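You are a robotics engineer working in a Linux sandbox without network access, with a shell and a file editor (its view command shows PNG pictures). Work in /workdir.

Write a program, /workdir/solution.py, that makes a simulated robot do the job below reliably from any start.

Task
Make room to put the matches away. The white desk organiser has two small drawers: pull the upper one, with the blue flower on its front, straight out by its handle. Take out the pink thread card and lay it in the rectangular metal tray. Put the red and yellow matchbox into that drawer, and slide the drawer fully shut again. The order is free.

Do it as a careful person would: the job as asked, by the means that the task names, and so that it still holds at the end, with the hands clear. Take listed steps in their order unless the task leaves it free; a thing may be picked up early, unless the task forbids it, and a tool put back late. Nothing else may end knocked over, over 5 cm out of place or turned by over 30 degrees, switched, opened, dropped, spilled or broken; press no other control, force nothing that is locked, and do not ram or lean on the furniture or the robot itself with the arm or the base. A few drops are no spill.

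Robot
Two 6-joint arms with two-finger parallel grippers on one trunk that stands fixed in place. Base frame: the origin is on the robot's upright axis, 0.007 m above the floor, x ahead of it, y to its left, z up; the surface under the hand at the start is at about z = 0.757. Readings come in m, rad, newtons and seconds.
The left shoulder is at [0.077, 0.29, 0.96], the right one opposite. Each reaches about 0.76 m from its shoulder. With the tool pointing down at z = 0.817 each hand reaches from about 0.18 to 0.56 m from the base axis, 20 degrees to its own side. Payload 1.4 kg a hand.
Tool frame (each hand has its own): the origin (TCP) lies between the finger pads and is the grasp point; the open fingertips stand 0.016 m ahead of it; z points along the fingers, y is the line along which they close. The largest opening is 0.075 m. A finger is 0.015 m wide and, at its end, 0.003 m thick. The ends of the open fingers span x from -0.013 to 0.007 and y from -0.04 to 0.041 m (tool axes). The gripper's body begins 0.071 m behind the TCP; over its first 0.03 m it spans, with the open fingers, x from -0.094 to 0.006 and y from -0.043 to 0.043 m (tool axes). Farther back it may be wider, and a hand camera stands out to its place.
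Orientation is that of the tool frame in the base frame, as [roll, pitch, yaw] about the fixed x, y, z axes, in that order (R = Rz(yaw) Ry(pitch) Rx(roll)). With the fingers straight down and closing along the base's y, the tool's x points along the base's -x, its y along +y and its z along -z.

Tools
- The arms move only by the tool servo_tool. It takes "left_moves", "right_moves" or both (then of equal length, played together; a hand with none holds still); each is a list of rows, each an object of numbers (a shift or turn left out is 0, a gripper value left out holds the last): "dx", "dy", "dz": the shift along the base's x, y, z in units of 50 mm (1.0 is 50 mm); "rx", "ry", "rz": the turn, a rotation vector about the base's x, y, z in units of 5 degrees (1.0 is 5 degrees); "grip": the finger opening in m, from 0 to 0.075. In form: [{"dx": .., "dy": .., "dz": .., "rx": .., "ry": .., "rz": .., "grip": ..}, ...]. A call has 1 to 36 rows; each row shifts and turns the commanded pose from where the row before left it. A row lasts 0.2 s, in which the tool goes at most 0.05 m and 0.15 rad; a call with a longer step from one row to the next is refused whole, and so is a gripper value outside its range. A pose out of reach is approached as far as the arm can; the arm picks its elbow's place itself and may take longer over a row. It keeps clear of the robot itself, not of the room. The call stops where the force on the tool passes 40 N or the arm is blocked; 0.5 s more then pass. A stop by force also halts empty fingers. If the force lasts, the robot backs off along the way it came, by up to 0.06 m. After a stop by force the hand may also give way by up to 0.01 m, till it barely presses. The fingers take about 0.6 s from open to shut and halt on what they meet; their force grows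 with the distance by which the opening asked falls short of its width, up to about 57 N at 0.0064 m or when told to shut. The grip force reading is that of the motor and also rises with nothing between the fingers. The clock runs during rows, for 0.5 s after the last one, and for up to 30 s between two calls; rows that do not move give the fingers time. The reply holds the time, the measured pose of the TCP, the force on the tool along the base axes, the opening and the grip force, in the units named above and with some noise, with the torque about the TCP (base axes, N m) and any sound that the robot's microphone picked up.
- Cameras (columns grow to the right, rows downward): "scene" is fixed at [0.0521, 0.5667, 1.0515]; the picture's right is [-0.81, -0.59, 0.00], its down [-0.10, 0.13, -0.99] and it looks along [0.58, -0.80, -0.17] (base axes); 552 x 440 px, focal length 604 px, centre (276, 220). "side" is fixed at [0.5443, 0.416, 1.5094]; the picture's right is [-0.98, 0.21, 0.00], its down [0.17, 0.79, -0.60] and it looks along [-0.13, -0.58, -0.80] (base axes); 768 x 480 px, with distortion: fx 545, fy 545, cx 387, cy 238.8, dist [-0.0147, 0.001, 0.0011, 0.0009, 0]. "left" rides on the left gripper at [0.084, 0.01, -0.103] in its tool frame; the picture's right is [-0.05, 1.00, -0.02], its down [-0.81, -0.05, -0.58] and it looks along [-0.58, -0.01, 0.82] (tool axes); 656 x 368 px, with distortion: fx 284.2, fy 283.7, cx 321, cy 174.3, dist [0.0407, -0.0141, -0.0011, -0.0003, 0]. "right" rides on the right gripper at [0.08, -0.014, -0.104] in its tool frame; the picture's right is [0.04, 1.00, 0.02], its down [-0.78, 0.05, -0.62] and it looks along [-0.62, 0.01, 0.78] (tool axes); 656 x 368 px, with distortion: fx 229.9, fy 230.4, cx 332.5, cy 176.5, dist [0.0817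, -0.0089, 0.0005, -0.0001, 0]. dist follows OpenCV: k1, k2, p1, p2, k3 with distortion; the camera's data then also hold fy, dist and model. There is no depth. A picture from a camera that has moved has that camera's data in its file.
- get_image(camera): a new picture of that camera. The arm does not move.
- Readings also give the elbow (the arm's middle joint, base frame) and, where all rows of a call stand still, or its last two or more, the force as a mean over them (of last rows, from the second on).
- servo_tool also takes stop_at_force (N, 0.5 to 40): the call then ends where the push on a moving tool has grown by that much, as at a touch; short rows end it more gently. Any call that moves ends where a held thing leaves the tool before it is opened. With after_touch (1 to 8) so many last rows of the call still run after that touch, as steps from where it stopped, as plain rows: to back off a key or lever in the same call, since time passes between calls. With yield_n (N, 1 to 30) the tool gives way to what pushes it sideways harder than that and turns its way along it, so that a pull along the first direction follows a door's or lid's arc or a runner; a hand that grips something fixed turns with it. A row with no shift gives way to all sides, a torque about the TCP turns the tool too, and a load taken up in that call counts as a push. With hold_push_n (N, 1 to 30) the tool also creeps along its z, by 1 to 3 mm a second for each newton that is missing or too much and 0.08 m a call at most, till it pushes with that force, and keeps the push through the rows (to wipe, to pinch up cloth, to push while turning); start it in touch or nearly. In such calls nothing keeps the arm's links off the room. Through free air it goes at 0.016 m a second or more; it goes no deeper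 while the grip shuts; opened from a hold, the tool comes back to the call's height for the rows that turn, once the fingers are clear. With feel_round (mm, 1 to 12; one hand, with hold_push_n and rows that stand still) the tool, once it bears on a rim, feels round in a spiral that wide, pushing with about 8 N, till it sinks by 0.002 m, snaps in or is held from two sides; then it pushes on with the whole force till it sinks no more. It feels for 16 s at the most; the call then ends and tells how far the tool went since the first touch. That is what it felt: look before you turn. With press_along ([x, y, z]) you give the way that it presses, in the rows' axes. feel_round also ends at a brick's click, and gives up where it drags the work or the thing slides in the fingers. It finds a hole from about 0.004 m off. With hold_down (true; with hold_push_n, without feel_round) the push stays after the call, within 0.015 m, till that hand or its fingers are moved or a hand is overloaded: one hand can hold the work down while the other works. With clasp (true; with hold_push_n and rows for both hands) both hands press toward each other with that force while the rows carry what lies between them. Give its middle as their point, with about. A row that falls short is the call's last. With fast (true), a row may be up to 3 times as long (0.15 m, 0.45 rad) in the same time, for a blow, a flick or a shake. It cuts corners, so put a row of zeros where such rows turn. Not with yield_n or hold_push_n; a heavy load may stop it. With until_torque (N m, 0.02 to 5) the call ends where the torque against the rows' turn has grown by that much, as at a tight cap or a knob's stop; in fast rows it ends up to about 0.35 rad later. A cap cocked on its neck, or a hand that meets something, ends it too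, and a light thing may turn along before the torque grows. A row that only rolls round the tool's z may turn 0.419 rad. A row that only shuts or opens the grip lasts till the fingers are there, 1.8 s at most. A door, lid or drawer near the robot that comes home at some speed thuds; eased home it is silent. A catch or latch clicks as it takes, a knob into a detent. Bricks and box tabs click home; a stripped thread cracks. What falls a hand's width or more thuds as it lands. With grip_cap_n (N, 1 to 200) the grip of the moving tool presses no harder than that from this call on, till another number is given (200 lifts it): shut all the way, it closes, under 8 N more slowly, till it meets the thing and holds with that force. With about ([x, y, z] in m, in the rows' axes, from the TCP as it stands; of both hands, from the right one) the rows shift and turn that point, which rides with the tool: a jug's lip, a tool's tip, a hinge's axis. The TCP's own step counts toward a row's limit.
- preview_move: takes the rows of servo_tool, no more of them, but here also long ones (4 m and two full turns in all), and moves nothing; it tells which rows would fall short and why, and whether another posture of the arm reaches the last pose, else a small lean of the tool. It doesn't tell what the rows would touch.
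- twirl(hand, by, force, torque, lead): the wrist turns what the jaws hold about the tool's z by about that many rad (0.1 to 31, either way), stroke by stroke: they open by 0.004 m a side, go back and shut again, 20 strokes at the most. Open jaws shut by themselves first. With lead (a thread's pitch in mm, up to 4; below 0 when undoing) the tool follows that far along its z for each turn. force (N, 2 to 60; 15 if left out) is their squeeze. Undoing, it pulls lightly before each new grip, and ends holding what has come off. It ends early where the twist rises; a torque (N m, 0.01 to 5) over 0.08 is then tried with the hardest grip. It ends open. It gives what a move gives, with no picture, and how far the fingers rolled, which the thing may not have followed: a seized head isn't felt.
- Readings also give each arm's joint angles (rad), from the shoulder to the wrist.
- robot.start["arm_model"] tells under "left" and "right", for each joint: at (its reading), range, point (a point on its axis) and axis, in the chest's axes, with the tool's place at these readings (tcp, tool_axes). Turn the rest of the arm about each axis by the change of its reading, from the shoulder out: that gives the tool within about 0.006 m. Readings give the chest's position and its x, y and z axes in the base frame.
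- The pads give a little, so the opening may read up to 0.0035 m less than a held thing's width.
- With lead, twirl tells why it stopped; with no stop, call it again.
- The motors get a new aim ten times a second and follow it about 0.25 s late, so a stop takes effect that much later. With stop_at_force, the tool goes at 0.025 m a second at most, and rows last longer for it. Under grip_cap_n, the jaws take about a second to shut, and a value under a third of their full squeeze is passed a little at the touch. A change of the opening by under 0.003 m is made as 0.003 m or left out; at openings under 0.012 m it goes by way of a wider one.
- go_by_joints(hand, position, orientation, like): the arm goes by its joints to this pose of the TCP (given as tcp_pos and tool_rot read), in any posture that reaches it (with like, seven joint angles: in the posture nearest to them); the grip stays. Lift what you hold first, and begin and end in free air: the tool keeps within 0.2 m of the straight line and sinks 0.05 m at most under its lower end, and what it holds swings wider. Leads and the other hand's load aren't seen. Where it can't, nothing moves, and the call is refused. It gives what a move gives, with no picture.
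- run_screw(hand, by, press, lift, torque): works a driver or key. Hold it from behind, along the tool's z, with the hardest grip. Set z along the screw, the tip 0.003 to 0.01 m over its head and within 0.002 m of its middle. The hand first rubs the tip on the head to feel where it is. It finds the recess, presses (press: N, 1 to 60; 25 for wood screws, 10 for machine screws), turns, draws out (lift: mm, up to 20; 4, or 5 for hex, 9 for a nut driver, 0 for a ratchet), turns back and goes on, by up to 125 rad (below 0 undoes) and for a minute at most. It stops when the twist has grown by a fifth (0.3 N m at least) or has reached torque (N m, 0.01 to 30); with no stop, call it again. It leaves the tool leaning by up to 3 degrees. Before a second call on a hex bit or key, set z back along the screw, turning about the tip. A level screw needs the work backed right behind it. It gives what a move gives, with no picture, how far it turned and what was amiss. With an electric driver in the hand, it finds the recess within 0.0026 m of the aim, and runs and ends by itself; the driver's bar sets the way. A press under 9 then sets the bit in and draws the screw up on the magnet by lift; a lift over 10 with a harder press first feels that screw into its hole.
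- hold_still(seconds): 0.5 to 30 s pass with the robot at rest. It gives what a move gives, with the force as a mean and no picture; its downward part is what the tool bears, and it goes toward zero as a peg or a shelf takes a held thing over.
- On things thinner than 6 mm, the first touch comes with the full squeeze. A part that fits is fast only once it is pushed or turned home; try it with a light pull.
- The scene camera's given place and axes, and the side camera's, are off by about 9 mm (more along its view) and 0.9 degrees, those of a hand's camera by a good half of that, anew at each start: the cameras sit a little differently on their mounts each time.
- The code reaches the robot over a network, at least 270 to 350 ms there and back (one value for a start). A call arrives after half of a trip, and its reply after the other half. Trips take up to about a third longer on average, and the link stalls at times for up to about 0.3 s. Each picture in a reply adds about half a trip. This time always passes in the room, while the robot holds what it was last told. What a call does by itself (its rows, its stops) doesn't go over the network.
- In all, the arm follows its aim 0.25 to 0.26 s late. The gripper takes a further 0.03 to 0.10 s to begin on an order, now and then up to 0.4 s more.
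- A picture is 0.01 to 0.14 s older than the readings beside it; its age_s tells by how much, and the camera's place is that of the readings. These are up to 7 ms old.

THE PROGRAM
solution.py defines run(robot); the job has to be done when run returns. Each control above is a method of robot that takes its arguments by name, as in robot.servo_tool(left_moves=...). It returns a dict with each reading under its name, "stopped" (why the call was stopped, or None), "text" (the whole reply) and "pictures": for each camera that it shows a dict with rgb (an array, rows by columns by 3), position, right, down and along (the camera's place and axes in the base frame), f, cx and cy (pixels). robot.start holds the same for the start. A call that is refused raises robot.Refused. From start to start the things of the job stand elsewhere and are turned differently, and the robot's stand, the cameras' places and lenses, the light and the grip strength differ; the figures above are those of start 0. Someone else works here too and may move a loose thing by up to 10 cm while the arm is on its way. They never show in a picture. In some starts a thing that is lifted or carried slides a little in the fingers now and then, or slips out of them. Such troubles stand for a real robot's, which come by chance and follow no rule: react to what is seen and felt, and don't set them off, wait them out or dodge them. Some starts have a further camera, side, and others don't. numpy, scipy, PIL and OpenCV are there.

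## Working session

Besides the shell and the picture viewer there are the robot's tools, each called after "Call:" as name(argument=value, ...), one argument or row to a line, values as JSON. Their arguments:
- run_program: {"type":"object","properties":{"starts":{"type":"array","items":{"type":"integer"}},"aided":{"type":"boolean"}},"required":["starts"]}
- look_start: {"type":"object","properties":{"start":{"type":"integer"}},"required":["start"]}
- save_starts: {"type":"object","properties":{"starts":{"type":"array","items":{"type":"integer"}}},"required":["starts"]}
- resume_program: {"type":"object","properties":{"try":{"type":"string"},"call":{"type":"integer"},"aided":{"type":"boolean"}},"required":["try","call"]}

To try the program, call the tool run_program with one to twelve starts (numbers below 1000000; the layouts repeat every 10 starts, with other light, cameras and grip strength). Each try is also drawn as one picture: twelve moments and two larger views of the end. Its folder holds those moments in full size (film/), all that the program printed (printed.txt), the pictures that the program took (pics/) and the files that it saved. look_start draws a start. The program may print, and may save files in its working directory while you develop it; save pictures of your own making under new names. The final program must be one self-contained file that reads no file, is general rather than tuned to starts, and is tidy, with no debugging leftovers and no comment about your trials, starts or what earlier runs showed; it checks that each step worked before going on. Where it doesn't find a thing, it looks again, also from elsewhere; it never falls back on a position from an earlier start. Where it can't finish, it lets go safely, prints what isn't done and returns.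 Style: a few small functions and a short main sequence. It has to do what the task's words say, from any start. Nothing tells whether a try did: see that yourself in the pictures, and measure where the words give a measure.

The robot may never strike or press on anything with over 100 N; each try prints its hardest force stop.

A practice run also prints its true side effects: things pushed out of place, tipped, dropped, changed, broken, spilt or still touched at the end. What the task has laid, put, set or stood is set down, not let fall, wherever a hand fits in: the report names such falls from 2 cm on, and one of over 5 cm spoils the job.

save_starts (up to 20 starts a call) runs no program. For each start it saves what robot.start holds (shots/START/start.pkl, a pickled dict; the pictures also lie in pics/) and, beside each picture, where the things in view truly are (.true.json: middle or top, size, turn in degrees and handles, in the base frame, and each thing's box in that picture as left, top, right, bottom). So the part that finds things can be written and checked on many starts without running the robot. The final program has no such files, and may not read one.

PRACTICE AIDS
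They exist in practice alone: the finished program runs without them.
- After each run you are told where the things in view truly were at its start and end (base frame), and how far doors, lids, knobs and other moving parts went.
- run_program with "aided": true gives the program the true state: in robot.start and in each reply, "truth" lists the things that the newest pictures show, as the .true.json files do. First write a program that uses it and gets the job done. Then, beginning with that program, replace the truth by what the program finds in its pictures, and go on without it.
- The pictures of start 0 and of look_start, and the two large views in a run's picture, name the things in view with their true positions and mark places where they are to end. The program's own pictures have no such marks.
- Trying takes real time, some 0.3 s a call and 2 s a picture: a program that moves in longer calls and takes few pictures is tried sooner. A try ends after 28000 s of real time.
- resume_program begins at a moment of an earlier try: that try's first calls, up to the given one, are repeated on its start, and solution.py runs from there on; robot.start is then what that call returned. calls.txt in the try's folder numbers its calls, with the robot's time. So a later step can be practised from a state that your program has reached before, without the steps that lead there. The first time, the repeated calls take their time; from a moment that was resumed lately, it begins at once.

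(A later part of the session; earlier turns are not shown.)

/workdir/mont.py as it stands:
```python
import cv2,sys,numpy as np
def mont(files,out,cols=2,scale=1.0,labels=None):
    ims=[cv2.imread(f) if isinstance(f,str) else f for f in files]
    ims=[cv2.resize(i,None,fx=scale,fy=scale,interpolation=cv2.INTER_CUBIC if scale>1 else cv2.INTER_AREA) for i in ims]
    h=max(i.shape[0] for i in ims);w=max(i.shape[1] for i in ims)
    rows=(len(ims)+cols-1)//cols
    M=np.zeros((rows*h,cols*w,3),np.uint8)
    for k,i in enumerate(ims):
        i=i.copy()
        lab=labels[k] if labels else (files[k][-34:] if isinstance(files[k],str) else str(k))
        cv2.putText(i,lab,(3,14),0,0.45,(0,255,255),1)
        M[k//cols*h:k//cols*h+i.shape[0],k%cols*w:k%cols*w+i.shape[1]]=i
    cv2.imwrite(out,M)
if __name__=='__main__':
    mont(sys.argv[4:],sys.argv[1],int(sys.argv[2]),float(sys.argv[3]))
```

View /workdir/v/a.png

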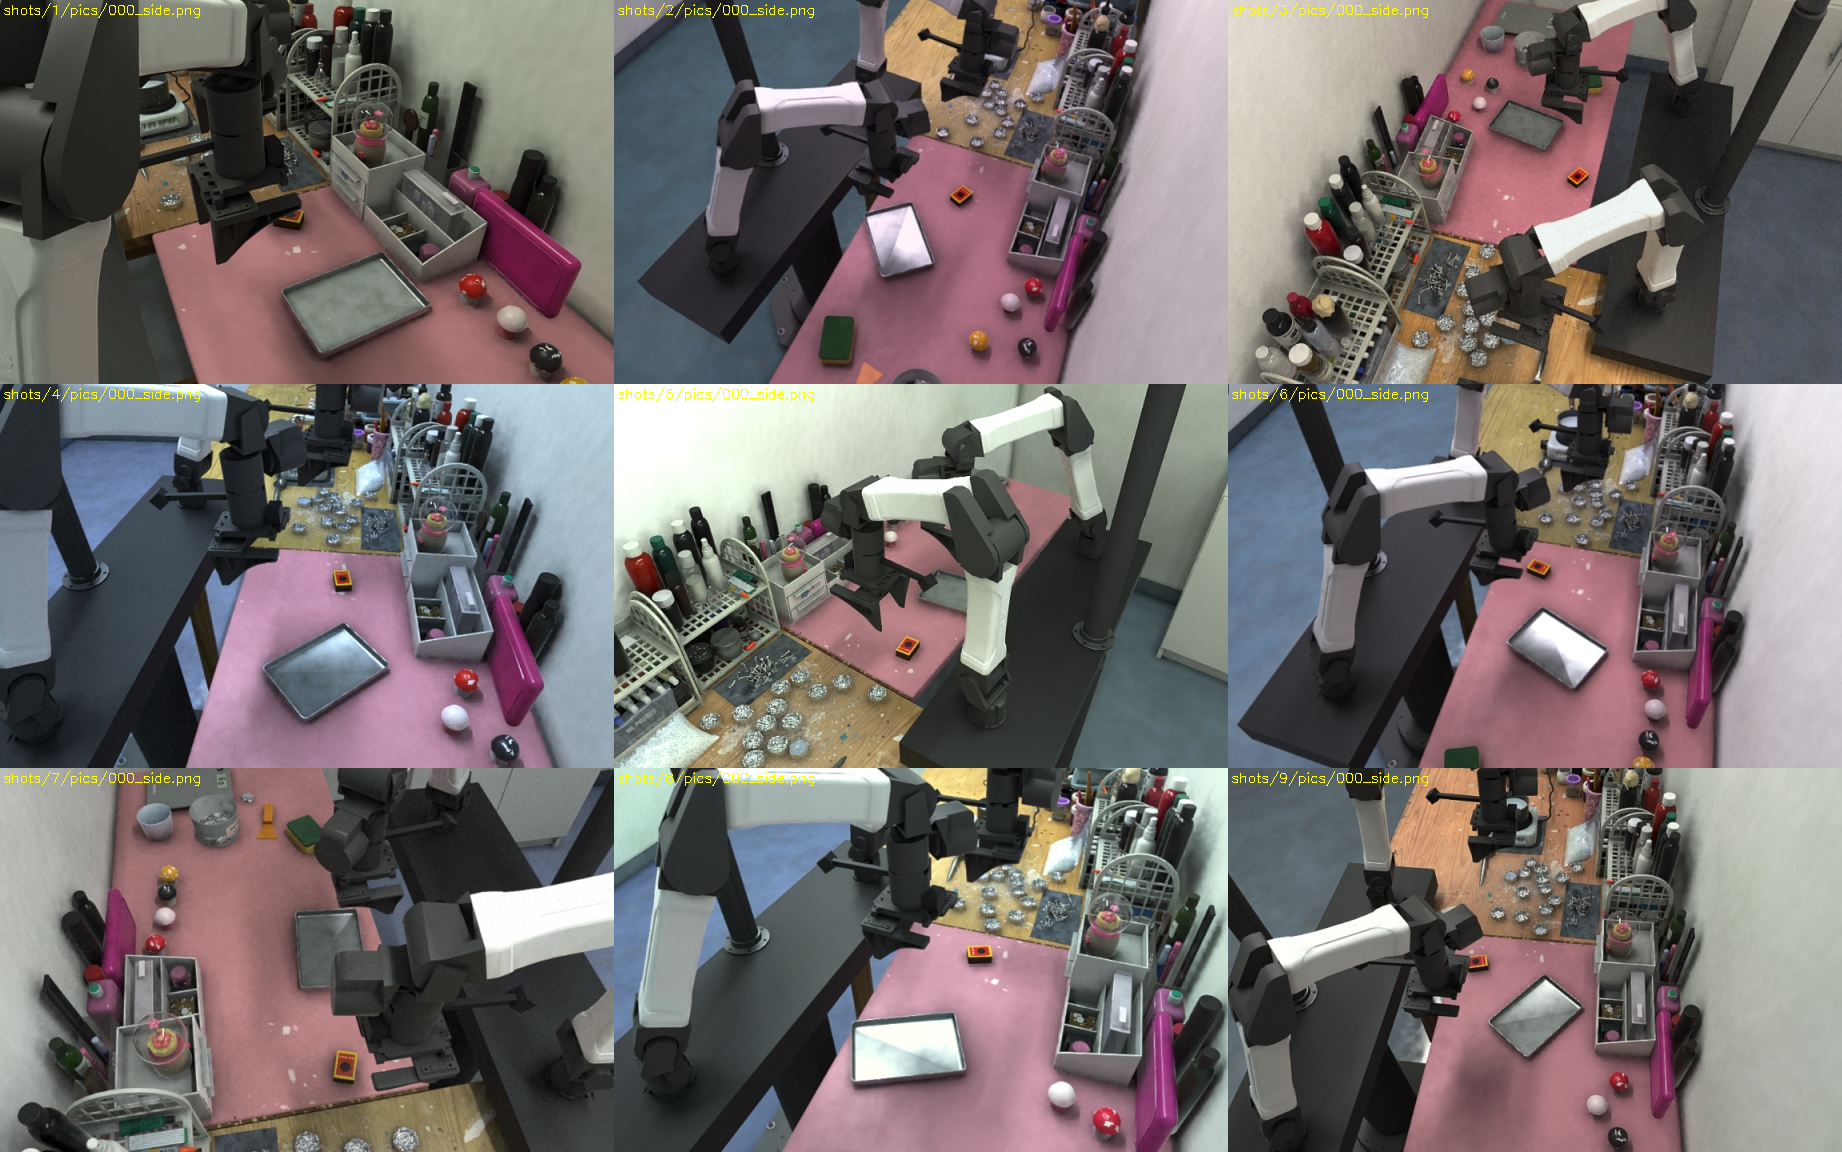

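View /workdir/v/b.png

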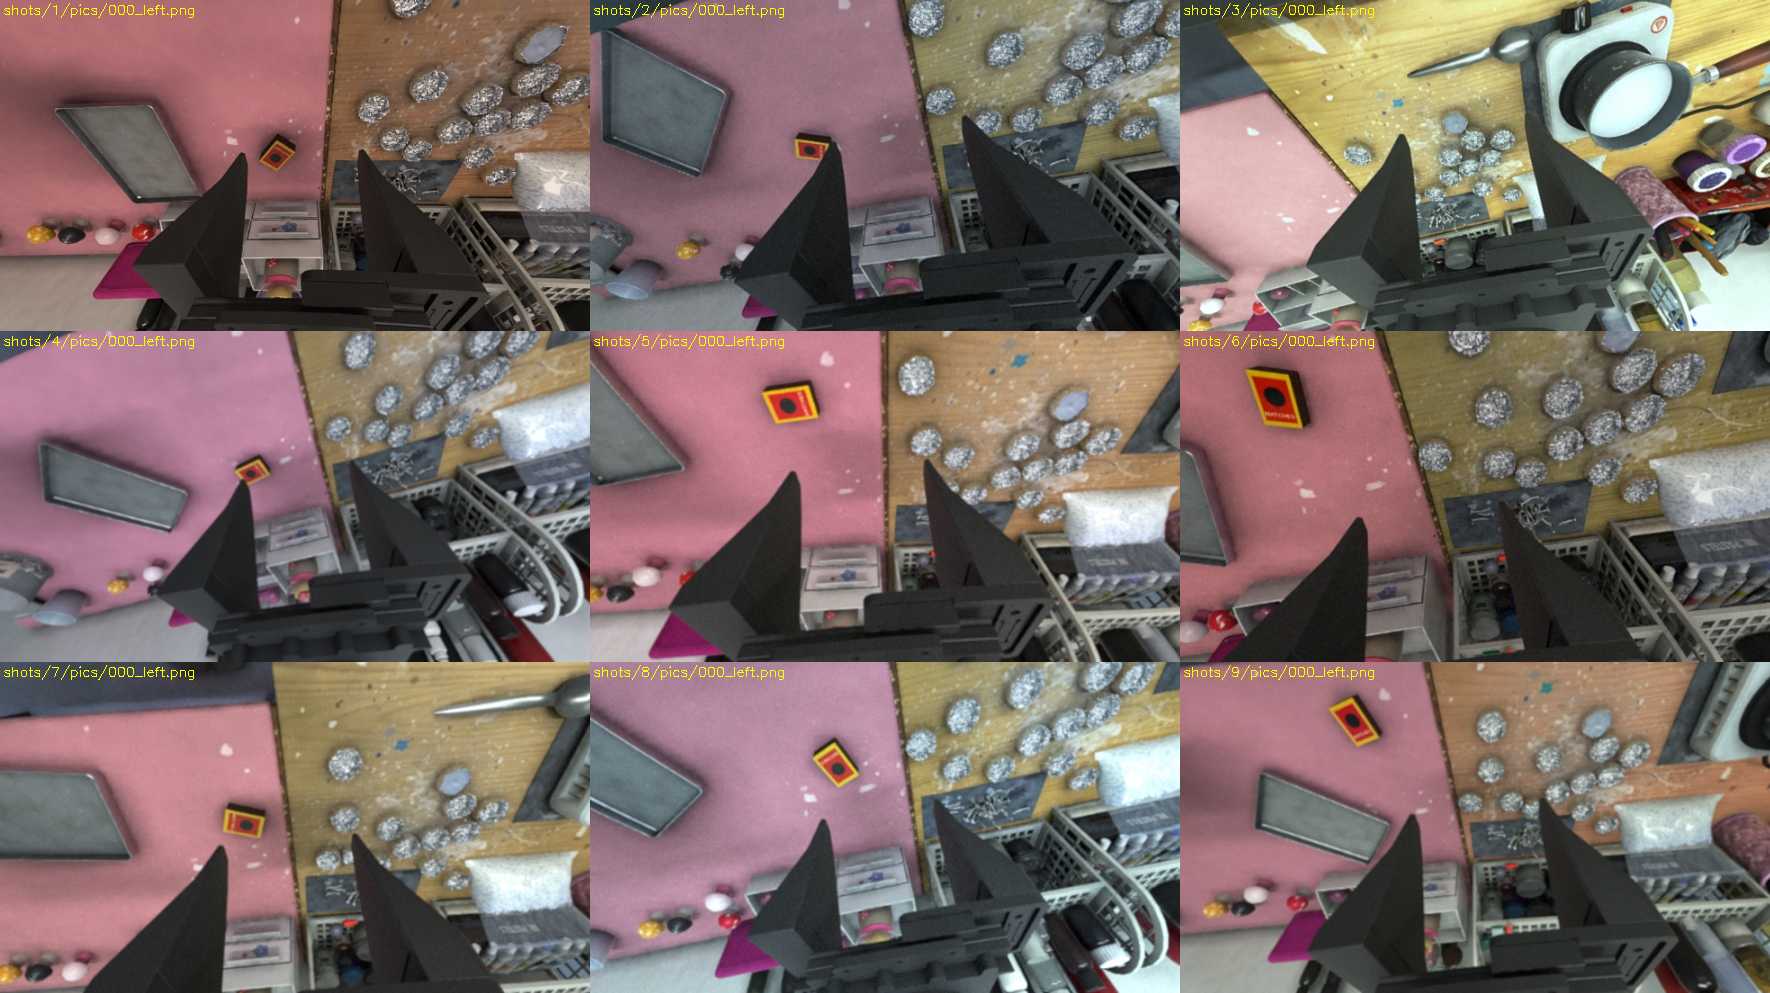

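View /workdir/v/c.png

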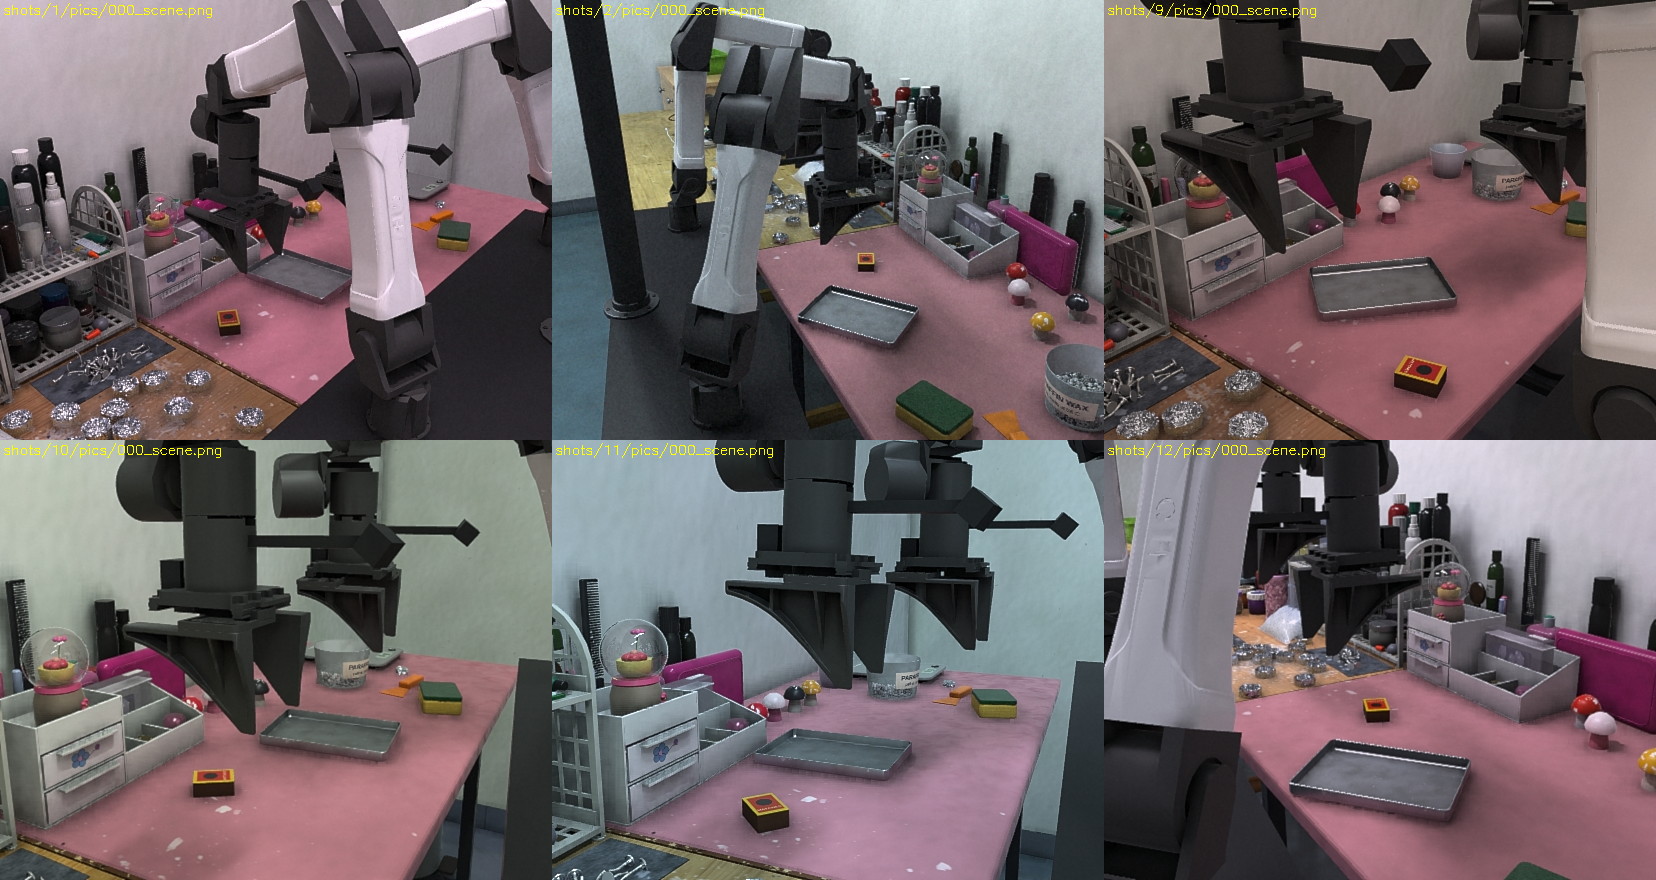

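```bash
cd /workdir; python3 -c "
import cv2
from mont import mont
a=cv2.imread('shots/11/pics/000_scene.png')[170:390,20:240]
b=cv2.imread('shots/10/pics/000_scene.png')[180:400,0:220]
c=cv2.imread('shots/0/pics/000_scene.png')[170:390,30:250]
d=cv2.imread('shots/0/pics/000_side.png')[240:460,150:370]
e=cv2.imread('shots/12/pics/000_scene.png')[90:310,270:490]
f=cv2.imread('shots/1/pics/000_side.png')[110:330,370:590]
mont([a,b,c,d,e,f],'v/a.png',3,3)
"
```

```text
(no output)
```

View /workdir/v/a.png

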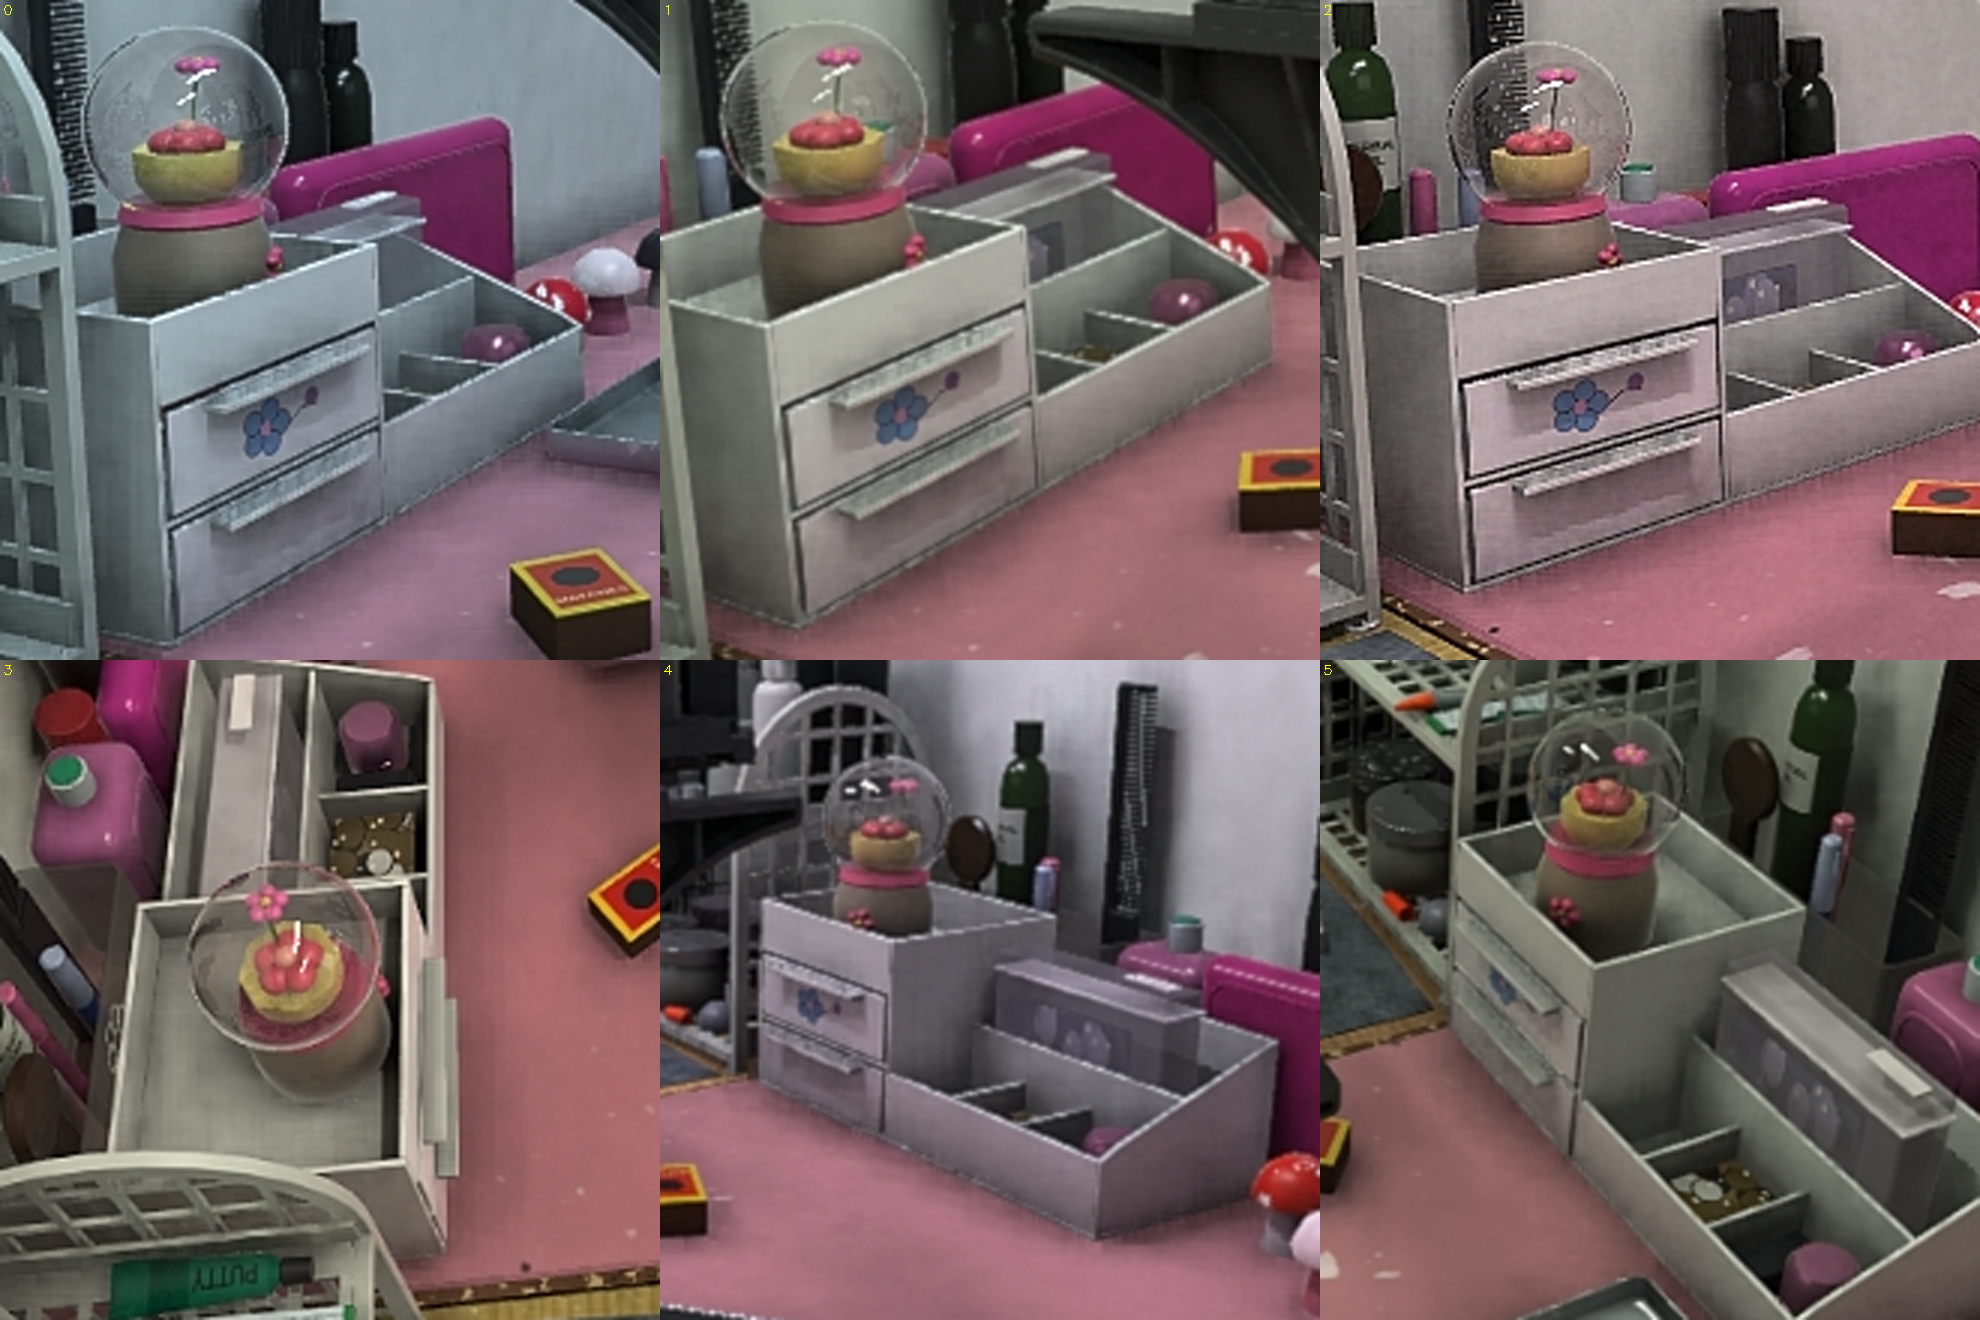

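```bash
cd /workdir; cat > kin.py <<'E'
import numpy as np, pickle
from scipy.spatial.transform import Rotation as Rot
from scipy.optimize import least_squares
class Arm:
    def __init__(s,start,hand):
        m=start['arm_model'][hand]; s.m=m
        s.at=np.array(m['at']); s.rng=np.array(m['range']); s.pt=np.array(m['point'])+start['chest position']; s.ax=np.array(m['axis'])
        s.tcp=np.array(m['tcp'])+start['chest position']; s.R=np.array(m['tool_axes']).T
        s.idx=[0,1,3,4,5,6]
    def fk(s,q,full=False):
        R=np.eye(3); t=np.zeros(3); pts=[]; axs=[]
        for i in s.idx:
            pts.append(R@s.pt[i]+t); axs.append(R@s.ax[i])
            Ri=Rot.from_rotvec(s.ax[i]*(q[i]-s.at[i])).as_matrix()
            t=R@(s.pt[i]-Ri@s.pt[i])+t; R=R@Ri
        if full: return R@s.tcp+t,R@s.R,np.array(pts),np.array(axs)
        return R@s.tcp+t,R@s.R
    def ik(s,p,R,q0=None):
        q=np.array(s.at if q0 is None else q0,float)
        def f(x):
            q[s.idx]=x; pp,RR=s.fk(q)
            return np.r_[pp-p,0.2*Rot.from_matrix(RR@R.T).as_rotvec()]
        lo,hi=s.rng[s.idx].T
        r=least_squares(f,np.clip(q[s.idx],lo+1e-4,hi-1e-4),bounds=(lo,hi))
        q[s.idx]=r.x
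        return q.copy(),np.linalg.norm(r.fun),np.min(np.minimum(r.x-lo,hi-r.x))
DOWN=np.diag([-1.,1,-1])
def tool(yaw=0,tilt=0,roll=0):
    "yaw about base z, tilt of fingers from down toward forward, roll about tool z (deg)"
    return (Rot.from_euler('z',yaw,degrees=True)*Rot.from_euler('y',-tilt,degrees=True)).as_matrix()@DOWN@Rot.from_euler('z',roll,degrees=True).as_matrix()
E
python3 -c "
from kin import *
np.set_printoptions(precision=2,suppress=True,linewidth=200)
s=pickle.load(open('shots/0/start.pkl','rb'))
for hand in ['left','right']:
  A=Arm(s,hand)
  print(Rot.from_euler('xyz',s[hand+'_tool_rot']).as_matrix()*100, A.R*100)
  for h in [(0.609,0.104,0.839),(0.57,0.277,0.853),(0.544,0.232,0.84),(0.614,0.212,0.85)]:
    for roll in (90,-90):
      for tilt in (90,80,70,60):
        o=[]
        for pull in (0,0.085,0.12):
          q,e,m=A.ik(np.array(h)-[pull,0,0],tool(0,tilt,roll))
          o.append(f'{q[A.idx]} e={e*1000:.0f} m={m:.2f}')
        print(hand,h,roll,tilt,*o)
"
```

```text
[[-100.     -0.04    0.  ]
 [  -0.04  100.     -0.66]
 [   0.     -0.66 -100.  ]] [[-100.      0.01   -0.01]
 [   0.01  100.     -0.75]
 [   0.01   -0.75 -100.  ]]
left (0.609, 0.104, 0.839) 90 90 [ 0.56  1.17  1.74 -1.34  2.13 -1.57] e=0 m=0.20 [ 0.68  1.05  2.08 -1.54  2.26 -1.55] e=5 m=0.00 [ 0.74  0.99  2.2  -1.54  2.33 -1.51] e=13 m=0.00
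left (0.609, 0.104, 0.839) 90 80 [ 0.56  1.03  1.79 -1.04  2.12 -1.46] e=0 m=0.49 [ 0.67  0.91  2.13 -1.25  2.23 -1.43] e=0 m=0.29 [ 0.74  0.88  2.25 -1.33  2.29 -1.41] e=0 m=0.21
left (0.609, 0.104, 0.839) 90 70 [ 0.55  0.93  1.76 -0.71  2.08 -1.36] e=0 m=0.69 [ 0.66  0.77  2.12 -0.89  2.19 -1.31] e=0 m=0.65 [ 0.72  0.72  2.24 -0.94  2.24 -1.28] e=0 m=0.60
left (0.609, 0.104, 0.839) 90 60 [ 0.53  0.87  1.67 -0.38  2.03 -1.28] e=0 m=0.78 [ 0.64  0.68  2.05 -0.53  2.12 -1.21] e=0 m=0.85 [ 0.7   0.61  2.17 -0.57  2.16 -1.17] e=0 m=0.88
left (0.609, 0.104, 0.839) -90 90 [ 0.38  1.11  1.94 -1.48  1.95  1.57] e=0 m=0.05 [ 0.48  0.92  2.3  -1.54  2.06  1.62] e=23 m=0.00 [ 0.54  0.84  2.43 -1.54  2.13  1.65] e=32 m=0.00
left (0.609, 0.104, 0.839) -90 80 [ 0.38  0.96  1.99 -1.19  1.94  1.64] e=0 m=0.34 [ 0.47  0.87  2.34 -1.45  2.03  1.66] e=0 m=0.09 [ 0.52  0.84  2.47 -1.54  2.08  1.67] e=1 m=0.00
left (0.609, 0.104, 0.839) -90 70 [ 0.37  0.84  1.97 -0.87  1.92  1.7 ] e=0 m=0.36 [ 0.46  0.7   2.34 -1.08  2.    1.74] e=0 m=0.32 [ 0.51  0.66  2.47 -1.17  2.05  1.76] e=0 m=0.30
left (0.609, 0.104, 0.839) -90 60 [ 0.36  0.77  1.89 -0.54  1.88  1.76] e=0 m=0.30 [ 0.44  0.58  2.27 -0.72  1.95  1.8 ] e=0 m=0.26 [ 0.49  0.52  2.41 -0.78  1.99  1.83] e=0 m=0.23
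left (0.57, 0.277, 0.853) 90 90 [ 0.2   0.92  2.25 -1.54  1.78 -1.55] e=15 m=0.00 [ 0.27  0.7   2.6  -1.54  1.87 -1.5 ] e=41 m=0.00 [ 0.32  0.61  2.73 -1.54  1.93 -1.47] e=50 m=0.00
left (0.57, 0.277, 0.853) 90 80 [ 0.19  0.83  2.29 -1.37  1.76 -1.54] e=0 m=0.16 [ 0.25  0.7   2.63 -1.54  1.83 -1.51] e=10 m=0.00 [ 0.3   0.62  2.76 -1.54  1.87 -1.48] e=19 m=0.00
left (0.57, 0.277, 0.853) 90 70 [ 0.19  0.68  2.27 -1.03  1.75 -1.51] e=0 m=0.51 [ 0.24  0.56  2.63 -1.26  1.8  -1.49] e=0 m=0.27 [ 0.28  0.53  2.77 -1.37  1.83 -1.47] e=0 m=0.17
left (0.57, 0.277, 0.853) 90 60 [ 0.18  0.58  2.2  -0.67  1.73 -1.48] e=0 m=0.58 [ 0.23  0.39  2.56 -0.85  1.77 -1.45] e=0 m=0.49 [ 0.27  0.32  2.7  -0.92  1.8  -1.44] e=0 m=0.35
left (0.57, 0.277, 0.853) -90 90 [-0.07  0.9   2.28 -1.54  1.5   1.56] e=17 m=0.00 [-0.09  0.67  2.63 -1.54  1.46  1.53] e=44 m=0.00 [-0.11  0.57  2.77 -1.54  1.44  1.52] e=53 m=0.00
left (0.57, 0.277, 0.853) -90 80 [-0.06  0.82  2.32 -1.39  1.51  1.56] e=0 m=0.14 [-0.08  0.68  2.66 -1.54  1.48  1.55] e=13 m=0.00 [-0.1   0.59  2.79 -1.54  1.47  1.53] e=23 m=0.00
left (0.57, 0.277, 0.853) -90 70 [-0.06  0.67  2.3  -1.05  1.52  1.55] e=0 m=0.48 [-0.08  0.56  2.66 -1.3   1.5   1.54] e=0 m=0.24 [-0.09  0.53  2.8  -1.42  1.49  1.54] e=0 m=0.12
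left (0.57, 0.277, 0.853) -90 60 [-0.06  0.57  2.22 -0.69  1.52  1.54] e=0 m=0.52 [-0.07  0.38  2.59 -0.88  1.51  1.53] e=0 m=0.46 [-0.09  0.31  2.74 -0.95  1.5   1.53] e=0 m=0.32
left (0.544, 0.232, 0.84) 90 90 [ 0.35  0.93  2.28 -1.54  1.94 -1.53] e=22 m=0.00 [ 0.48  0.73  2.6  -1.54  2.1  -1.44] e=46 m=0.00 [ 0.56  0.67  2.72 -1.54  2.19 -1.4 ] e=53 m=0.00
left (0.544, 0.232, 0.84) 90 80 [ 0.34  0.87  2.33 -1.45  1.9  -1.51] e=0 m=0.09 [ 0.45  0.73  2.64 -1.54  2.03 -1.45] e=15 m=0.00 [ 0.53  0.67  2.76 -1.54  2.11 -1.4 ] e=23 m=0.00
left (0.544, 0.232, 0.84) 90 70 [ 0.33  0.71  2.33 -1.1   1.88 -1.45] e=0 m=0.44 [ 0.43  0.62  2.66 -1.33  1.98 -1.41] e=0 m=0.21 [ 0.49  0.6   2.79 -1.43  2.03 -1.39] e=0 m=0.11
left (0.544, 0.232, 0.84) 90 60 [ 0.32  0.59  2.26 -0.73  1.85 -1.41] e=0 m=0.65 [ 0.41  0.43  2.6  -0.9   1.93 -1.35] e=0 m=0.45 [ 0.47  0.37  2.73 -0.96  1.97 -1.32] e=0 m=0.32
left (0.544, 0.232, 0.84) -90 90 [ 0.07  0.87  2.37 -1.54  1.64  1.57] e=30 m=0.00 [ 0.1   0.63  2.72 -1.54  1.67  1.57] e=56 m=0.00 [ 0.13  0.53  2.86 -1.54  1.7   1.57] e=65 m=0.00
left (0.544, 0.232, 0.84) -90 80 [ 0.07  0.86  2.41 -1.52  1.64  1.58] e=0 m=0.01 [ 0.1   0.65  2.74 -1.54  1.67  1.59] e=25 m=0.00 [ 0.12  0.56  2.88 -1.54  1.69  1.59] e=35 m=0.00
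left (0.544, 0.232, 0.84) -90 70 [ 0.07  0.69  2.41 -1.17  1.64  1.6 ] e=0 m=0.36 [ 0.1   0.62  2.76 -1.46  1.66  1.6 ] e=0 m=0.08 [ 0.12  0.59  2.89 -1.54  1.68  1.61] e=4 m=0.00
left (0.544, 0.232, 0.84) -90 60 [ 0.07  0.56  2.34 -0.8   1.63  1.61] e=0 m=0.45 [ 0.09  0.4   2.7  -1.01  1.65  1.62] e=0 m=0.35 [ 0.11  0.35  2.85 -1.1   1.67  1.63] e=0 m=0.21
left (0.614, 0.212, 0.85) 90 90 [ 0.33  1.07  1.97 -1.47  1.9  -1.57] e=0 m=0.07 [ 0.42  0.88  2.33 -1.54  2.01 -1.52] e=21 m=0.00 [ 0.47  0.8   2.46 -1.54  2.08 -1.49] e=31 m=0.00
left (0.614, 0.212, 0.85) 90 80 [ 0.33  0.92  2.01 -1.18  1.89 -1.51] e=0 m=0.36 [ 0.41  0.82  2.38 -1.43  1.97 -1.5 ] e=0 m=0.10 [ 0.45  0.79  2.51 -1.54  2.02 -1.49] e=0 m=0.00
left (0.614, 0.212, 0.85) 90 70 [ 0.32  0.8   1.99 -0.86  1.87 -1.46] e=0 m=0.60 [ 0.4   0.65  2.36 -1.07  1.94 -1.43] e=0 m=0.47 [ 0.44  0.6   2.5  -1.15  1.99 -1.41] e=0 m=0.38
left (0.614, 0.212, 0.85) 90 60 [ 0.31  0.73  1.9  -0.52  1.84 -1.41] e=0 m=0.65 [ 0.39  0.54  2.29 -0.7   1.9  -1.37] e=0 m=0.69 [ 0.43  0.47  2.43 -0.76  1.94 -1.35] e=0 m=0.62
left (0.614, 0.212, 0.85) -90 90 [ 0.11  1.04  2.07 -1.54  1.68  1.57] e=0 m=0.00 [ 0.14  0.8   2.44 -1.54  1.71  1.58] e=31 m=0.00 [ 0.16  0.71  2.59 -1.54  1.73  1.58] e=42 m=0.00
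left (0.614, 0.212, 0.85) -90 80 [ 0.11  0.89  2.11 -1.25  1.68  1.59] e=0 m=0.28 [ 0.14  0.81  2.48 -1.53  1.71  1.6 ] e=0 m=0.00 [ 0.16  0.72  2.61 -1.54  1.73  1.6 ] e=11 m=0.00
left (0.614, 0.212, 0.85) -90 70 [ 0.11  0.77  2.08 -0.93  1.67  1.61] e=0 m=0.45 [ 0.14  0.62  2.47 -1.17  1.7   1.62] e=0 m=0.37 [ 0.16  0.58  2.61 -1.27  1.72  1.62] e=0 m=0.26
left (0.614, 0.212, 0.85) -90 60 [ 0.11  0.69  2.   -0.59  1.66  1.62] e=0 m=0.44 [ 0.13  0.49  2.4  -0.79  1.69  1.64] e=0 m=0.42 [ 0.15  0.42  2.55 -0.87  1.7   1.65] e=0 m=0.41
[[-100.     -0.36   -0.2 ]
 [  -0.36   99.99    1.06]
 [   0.2     1.06  -99.99]] [[-100.     -0.3    -0.12]
 [  -0.3   100.      0.97]
 [   0.12    0.97 -100.  ]]
right (0.609, 0.104, 0.839) 90 90 [ 0.75  1.34  1.28 -1.05  2.33  1.57] e=0 m=0.49 [ 0.88  1.2   1.66 -1.28  2.45  1.57] e=0 m=0.26 [ 0.94  1.16  1.77 -1.36  2.51  1.57] e=0 m=0.18
right (0.609, 0.104, 0.839) 90 80 [ 0.75  1.21  1.33 -0.73  2.31  1.73] e=0 m=0.33 [ 0.88  1.05  1.7  -0.91  2.43  1.78] e=0 m=0.28 [ 0.94  1.    1.82 -0.96  2.49  1.8 ] e=0 m=0.26
right (0.609, 0.104, 0.839) 90 70 [ 0.74  1.13  1.28 -0.39  2.26  1.87] e=0 m=0.19 [ 0.86  0.95  1.67 -0.54  2.37  1.95] e=0 m=0.11 [ 0.92  0.89  1.79 -0.56  2.42  1.99] e=0 m=0.06
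right (0.609, 0.104, 0.839) 90 60 [ 0.73  1.11  1.15 -0.03  2.18  1.99] e=0 m=0.07 [ 0.84  0.89  1.58 -0.21  2.27  2.06] e=3 m=0.00 [ 0.89  0.83  1.73 -0.29  2.3   2.06] e=10 m=0.00
right (0.609, 0.104, 0.839) -90 90 [ 0.86  1.66  0.55 -0.64  2.43 -1.57] e=0 m=0.40 [ 0.98  1.38  1.18 -0.99  2.56 -1.57] e=0 m=0.49 [ 1.04  1.32  1.32 -1.07  2.61 -1.57] e=0 m=0.46
right (0.609, 0.104, 0.839) -90 80 [ 0.86  1.51  0.66 -0.34  2.41 -1.37] e=0 m=0.55 [ 0.98  1.24  1.23 -0.6   2.53 -1.32] e=0 m=0.58 [ 1.04  1.18  1.37 -0.64  2.58 -1.29] e=0 m=0.52
right (0.609, 0.104, 0.839) -90 70 [ 0.85  1.5   0.5   0.08  2.36 -1.2 ] e=0 m=0.47 [ 0.97  1.17  1.17 -0.2   2.46 -1.11] e=0 m=0.65 [ 1.02  1.1   1.31 -0.23  2.5  -1.06] e=0 m=0.60
right (0.609, 0.104, 0.839) -90 60 [ 0.83  1.56  0.24  0.45  2.25 -1.09] e=8 m=0.21 [ 0.95  1.16  1.01  0.18  2.35 -0.96] e=0 m=0.75 [ 1.    1.08  1.17  0.14  2.39 -0.9 ] e=0 m=0.72
right (0.57, 0.277, 0.853) 90 90 [ 0.98  1.75  0.24 -0.38  2.49  1.6 ] e=30 m=0.20 [ 1.12  1.63  0.56 -0.61  2.69  1.57] e=0 m=0.42 [ 1.17  1.51  0.81 -0.75  2.74  1.57] e=0 m=0.36
right (0.57, 0.277, 0.853) 90 80 [ 0.98  1.68  0.24 -0.09  2.47  1.79] e=27 m=0.21 [ 1.11  1.49  0.61 -0.15  2.66  1.91] e=0 m=0.15 [ 1.17  1.38  0.83 -0.22  2.71  1.96] e=0 m=0.10
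right (0.57, 0.277, 0.853) 90 70 [0.97 1.62 0.24 0.18 2.4  1.95] e=33 m=0.11 [1.1  1.46 0.51 0.18 2.56 2.06] e=11 m=0.00 [1.15 1.32 0.83 0.01 2.6  2.06] e=17 m=0.00
right (0.57, 0.277, 0.853) 90 60 [0.95 1.56 0.24 0.37 2.3  2.06] e=44 m=0.00 [1.07 1.44 0.46 0.36 2.42 2.06] e=33 m=0.00 [1.11 1.27 0.83 0.16 2.46 2.06] e=39 m=0.00
right (0.57, 0.277, 0.853) -90 90 [ 1.04  1.73  0.24 -0.33  2.36 -1.5 ] e=85 m=0.21 [ 1.17  1.74  0.24 -0.34  2.57 -1.5 ] e=55 m=0.20 [ 1.22  1.74  0.24 -0.34  2.65 -1.5 ] e=45 m=0.20
right (0.57, 0.277, 0.853) -90 80 [ 1.04  1.68  0.24 -0.13  2.34 -1.37] e=83 m=0.20 [ 1.16  1.68  0.24 -0.07  2.54 -1.31] e=53 m=0.20 [ 1.21  1.68  0.24 -0.03  2.62 -1.27] e=44 m=0.20
right (0.57, 0.277, 0.853) -90 70 [ 1.03  1.63  0.24  0.06  2.29 -1.25] e=86 m=0.21 [ 1.15  1.61  0.24  0.18  2.47 -1.13] e=58 m=0.21 [ 1.2   1.61  0.24  0.25  2.53 -1.07] e=49 m=0.20
right (0.57, 0.277, 0.853) -90 60 [ 1.02  1.58  0.24  0.24  2.22 -1.14] e=94 m=0.21 [ 1.14  1.56  0.24  0.39  2.36 -1.  ] e=66 m=0.20 [ 1.19  1.55  0.24  0.46  2.41 -0.93] e=58 m=0.20
right (0.544, 0.232, 0.84) 90 90 [ 0.99  1.59  0.7  -0.71  2.56  1.57] e=0 m=0.47 [ 1.13  1.38  1.16 -0.97  2.7   1.57] e=0 m=0.41 [ 1.19  1.34  1.27 -1.04  2.76  1.57] e=0 m=0.35
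right (0.544, 0.232, 0.84) 90 80 [ 0.99  1.45  0.77 -0.34  2.54  1.83] e=0 m=0.23 [ 1.12  1.24  1.2  -0.49  2.66  1.92] e=0 m=0.14 [ 1.18  1.19  1.31 -0.49  2.72  1.97] e=0 m=0.09
right (0.544, 0.232, 0.84) 90 70 [0.98 1.42 0.63 0.09 2.47 2.04] e=0 m=0.02 [ 1.1   1.17  1.18 -0.19  2.56  2.06] e=12 m=0.00 [ 1.16  1.11  1.32 -0.28  2.6   2.06] e=18 m=0.00
right (0.544, 0.232, 0.84) 90 60 [0.95 1.44 0.49 0.34 2.34 2.06] e=18 m=0.00 [ 1.07  1.12  1.17 -0.03  2.42  2.06] e=33 m=0.00 [ 1.12  1.05  1.33 -0.13  2.46  2.06] e=40 m=0.00
right (0.544, 0.232, 0.84) -90 90 [ 1.05  1.77  0.24 -0.37  2.49 -1.51] e=46 m=0.20 [ 1.18  1.78  0.24 -0.4   2.7  -1.52] e=18 m=0.20 [ 1.24  1.79  0.24 -0.43  2.78 -1.54] e=9 m=0.20
right (0.544, 0.232, 0.84) -90 80 [ 1.05  1.7   0.24 -0.1   2.47 -1.33] e=44 m=0.20 [ 1.18  1.69  0.24  0.01  2.67 -1.23] e=16 m=0.20 [ 1.24  1.69  0.24  0.09  2.74 -1.15] e=8 m=0.20
right (0.544, 0.232, 0.84) -90 70 [ 1.04  1.64  0.24  0.15  2.4  -1.18] e=48 m=0.20 [ 1.17  1.62  0.24  0.33  2.57 -1.01] e=23 m=0.20 [ 1.22  1.6   0.24  0.43  2.62 -0.91] e=16 m=0.20
right (0.544, 0.232, 0.84) -90 60 [ 1.03  1.58  0.24  0.35  2.3  -1.06] e=56 m=0.20 [ 1.15  1.55  0.24  0.55  2.43 -0.87] e=32 m=0.20 [ 1.2   1.54  0.24  0.65  2.48 -0.78] e=25 m=0.21
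right (0.614, 0.212, 0.85) 90 90 [ 0.87  1.78  0.24 -0.43  2.43  1.58] e=8 m=0.20 [ 1.    1.42  1.03 -0.88  2.57  1.57] e=0 m=0.49 [ 1.05  1.35  1.19 -0.97  2.62  1.57] e=0 m=0.48
right (0.614, 0.212, 0.85) 90 80 [ 0.87  1.69  0.24 -0.1   2.42  1.77] e=5 m=0.21 [ 0.99  1.29  1.07 -0.48  2.54  1.83] e=0 m=0.23 [ 1.05  1.21  1.23 -0.53  2.59  1.86] e=0 m=0.20
right (0.614, 0.212, 0.85) 90 70 [0.86 1.61 0.24 0.19 2.35 1.93] e=11 m=0.13 [ 0.98  1.23  0.98 -0.07  2.47  2.04] e=0 m=0.02 [ 1.03  1.15  1.17 -0.15  2.51  2.06] e=4 m=0.00
right (0.614, 0.212, 0.85) 90 60 [0.84 1.56 0.24 0.4  2.25 2.03] e=23 m=0.03 [0.95 1.21 0.91 0.14 2.34 2.06] e=18 m=0.00 [1.   1.11 1.14 0.02 2.37 2.06] e=24 m=0.00
right (0.614, 0.212, 0.85) -90 90 [ 0.94  1.74  0.24 -0.35  2.33 -1.52] e=61 m=0.20 [ 1.07  1.76  0.24 -0.39  2.56 -1.53] e=26 m=0.20 [ 1.12  1.77  0.24 -0.41  2.65 -1.54] e=14 m=0.20
right (0.614, 0.212, 0.85) -90 80 [ 0.94  1.69  0.24 -0.13  2.32 -1.39] e=59 m=0.20 [ 1.06  1.68  0.24 -0.06  2.54 -1.31] e=24 m=0.20 [ 1.12  1.68  0.24 -0.    2.62 -1.26] e=12 m=0.20
right (0.614, 0.212, 0.85) -90 70 [ 0.93  1.63  0.24  0.08  2.27 -1.27] e=63 m=0.20 [ 1.05  1.61  0.24  0.23  2.46 -1.13] e=29 m=0.20 [ 1.1   1.6   0.24  0.31  2.53 -1.06] e=19 m=0.21
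right (0.614, 0.212, 0.85) -90 60 [ 0.92  1.58  0.24  0.26  2.19 -1.17] e=71 m=0.20 [ 1.03  1.55  0.24  0.45  2.34 -1.01] e=39 m=0.20 [ 1.09  1.54  0.24  0.54  2.4  -0.93] e=29 m=0.20
```

```bash
cd /workdir; cat > devlib.py <<'E'
import numpy as np, pickle, time
from scipy.spatial.transform import Rotation as Rot
np.set_printoptions(precision=4,suppress=True,linewidth=200)
DOWN=np.diag([-1.,1,-1])
def tool(yaw=0,tilt=0,roll=0):
    return (Rot.from_euler('z',yaw,degrees=True)*Rot.from_euler('y',-tilt,degrees=True)).as_matrix()@DOWN@Rot.from_euler('z',roll,degrees=True).as_matrix()
LOG=[]
class Hand:
    def __init__(s,robot,name):
        s.robot=robot; s.name=name; s.r=robot.start; s.cp,s.cR=s.pose()
    def pose(s):
        return np.array(s.r[s.name+'_tcp_pos']),Rot.from_euler('xyz',s.r[s.name+'_tool_rot']).as_matrix()
    def go(s,p=None,R=None,grip=None,step=0.03,wait=0,tag='',**kw):
        p=s.cp if p is None else np.array(p,float); R=s.cR if R is None else R
        d=p-s.cp; w=Rot.from_matrix(R@s.cR.T).as_rotvec()
        n=int(max(1,np.ceil(np.linalg.norm(d)/step),np.ceil(np.linalg.norm(w)/0.12)))
        n=min(n,36-wait)
        row=dict(zip(['dx','dy','dz','rx','ry','rz'],map(float,np.r_[d/n/0.05,np.degrees(w)/n/5])))
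        if grip is not None: row['grip']=grip
        s.r=s.robot.servo_tool(**{s.name+'_moves':[row]*n+[{'dx':0.0}]*wait},**kw)
        s.cp,s.cR=p,R
        mp,mR=s.pose()
        print(tag,'t',s.r['clock'],'cmd',p,'err mm',(mp-p)*1000,'deg',np.degrees(Rot.from_matrix(mR@R.T).as_rotvec()).round(2),'F',s.r[s.name+'_wrist_force'],'g',s.r[s.name+'_grip_width'],s.r[s.name+'_grip_force'],s.r['stopped'],list(s.r.get('pictures',{})))
        LOG.append((tag,s.r))
        return s.r
def shot(robot,cam,tag=''):
    r=robot.get_image(camera=cam); LOG.append((tag,r)); return r
def save():
    pickle.dump(LOG,open('log.pkl','wb'))
def truth(r,name):
    for t in r['truth'] if isinstance(r['truth'],list) else r['truth']['things']:
        if t['name']==name and 'centre' in t: return t
E
cat > e1.py <<'E'
def run(robot):
    LOG.append(('start',robot.start))
    print(robot.start['truth'])
    print([m for m in dir(robot) if not m.startswith('_')])
    L=Hand(robot,'left'); R=Hand(robot,'right')
    r=R.go([0.25,-0.35,1.0],tag='park'); print(r['text'])
    d=truth(robot.start,'upper organiser drawer'); h=np.array(d['handles'][0])
    try:
        for p,o in [(h+[-0.2,0,0.1],(0,0,0)),(h+[-0.15,0,0.03],(0,20,0)),(h+[-0.1,0,0.03],(0,35,0)),(h+[-0.04,0,0.01],(0,35,0)),(h+[-0.1,0,0.05],(0,60,45)),(h+[-0.1,0,0.03],(0,72,90)),(h+[-0.04,0,0.01],(-6,75,90))]:
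            L.go(p,tool(*o),tag='move')
            L.go(wait=2,tag='still')
            r=shot(robot,'left'); 
            shot(robot,'scene'); shot(robot,'side')
        print(r['text'],list(r))
    finally:
        save()
E
cat devlib.py e1.py > solution.py
```

```text
(no output)
```

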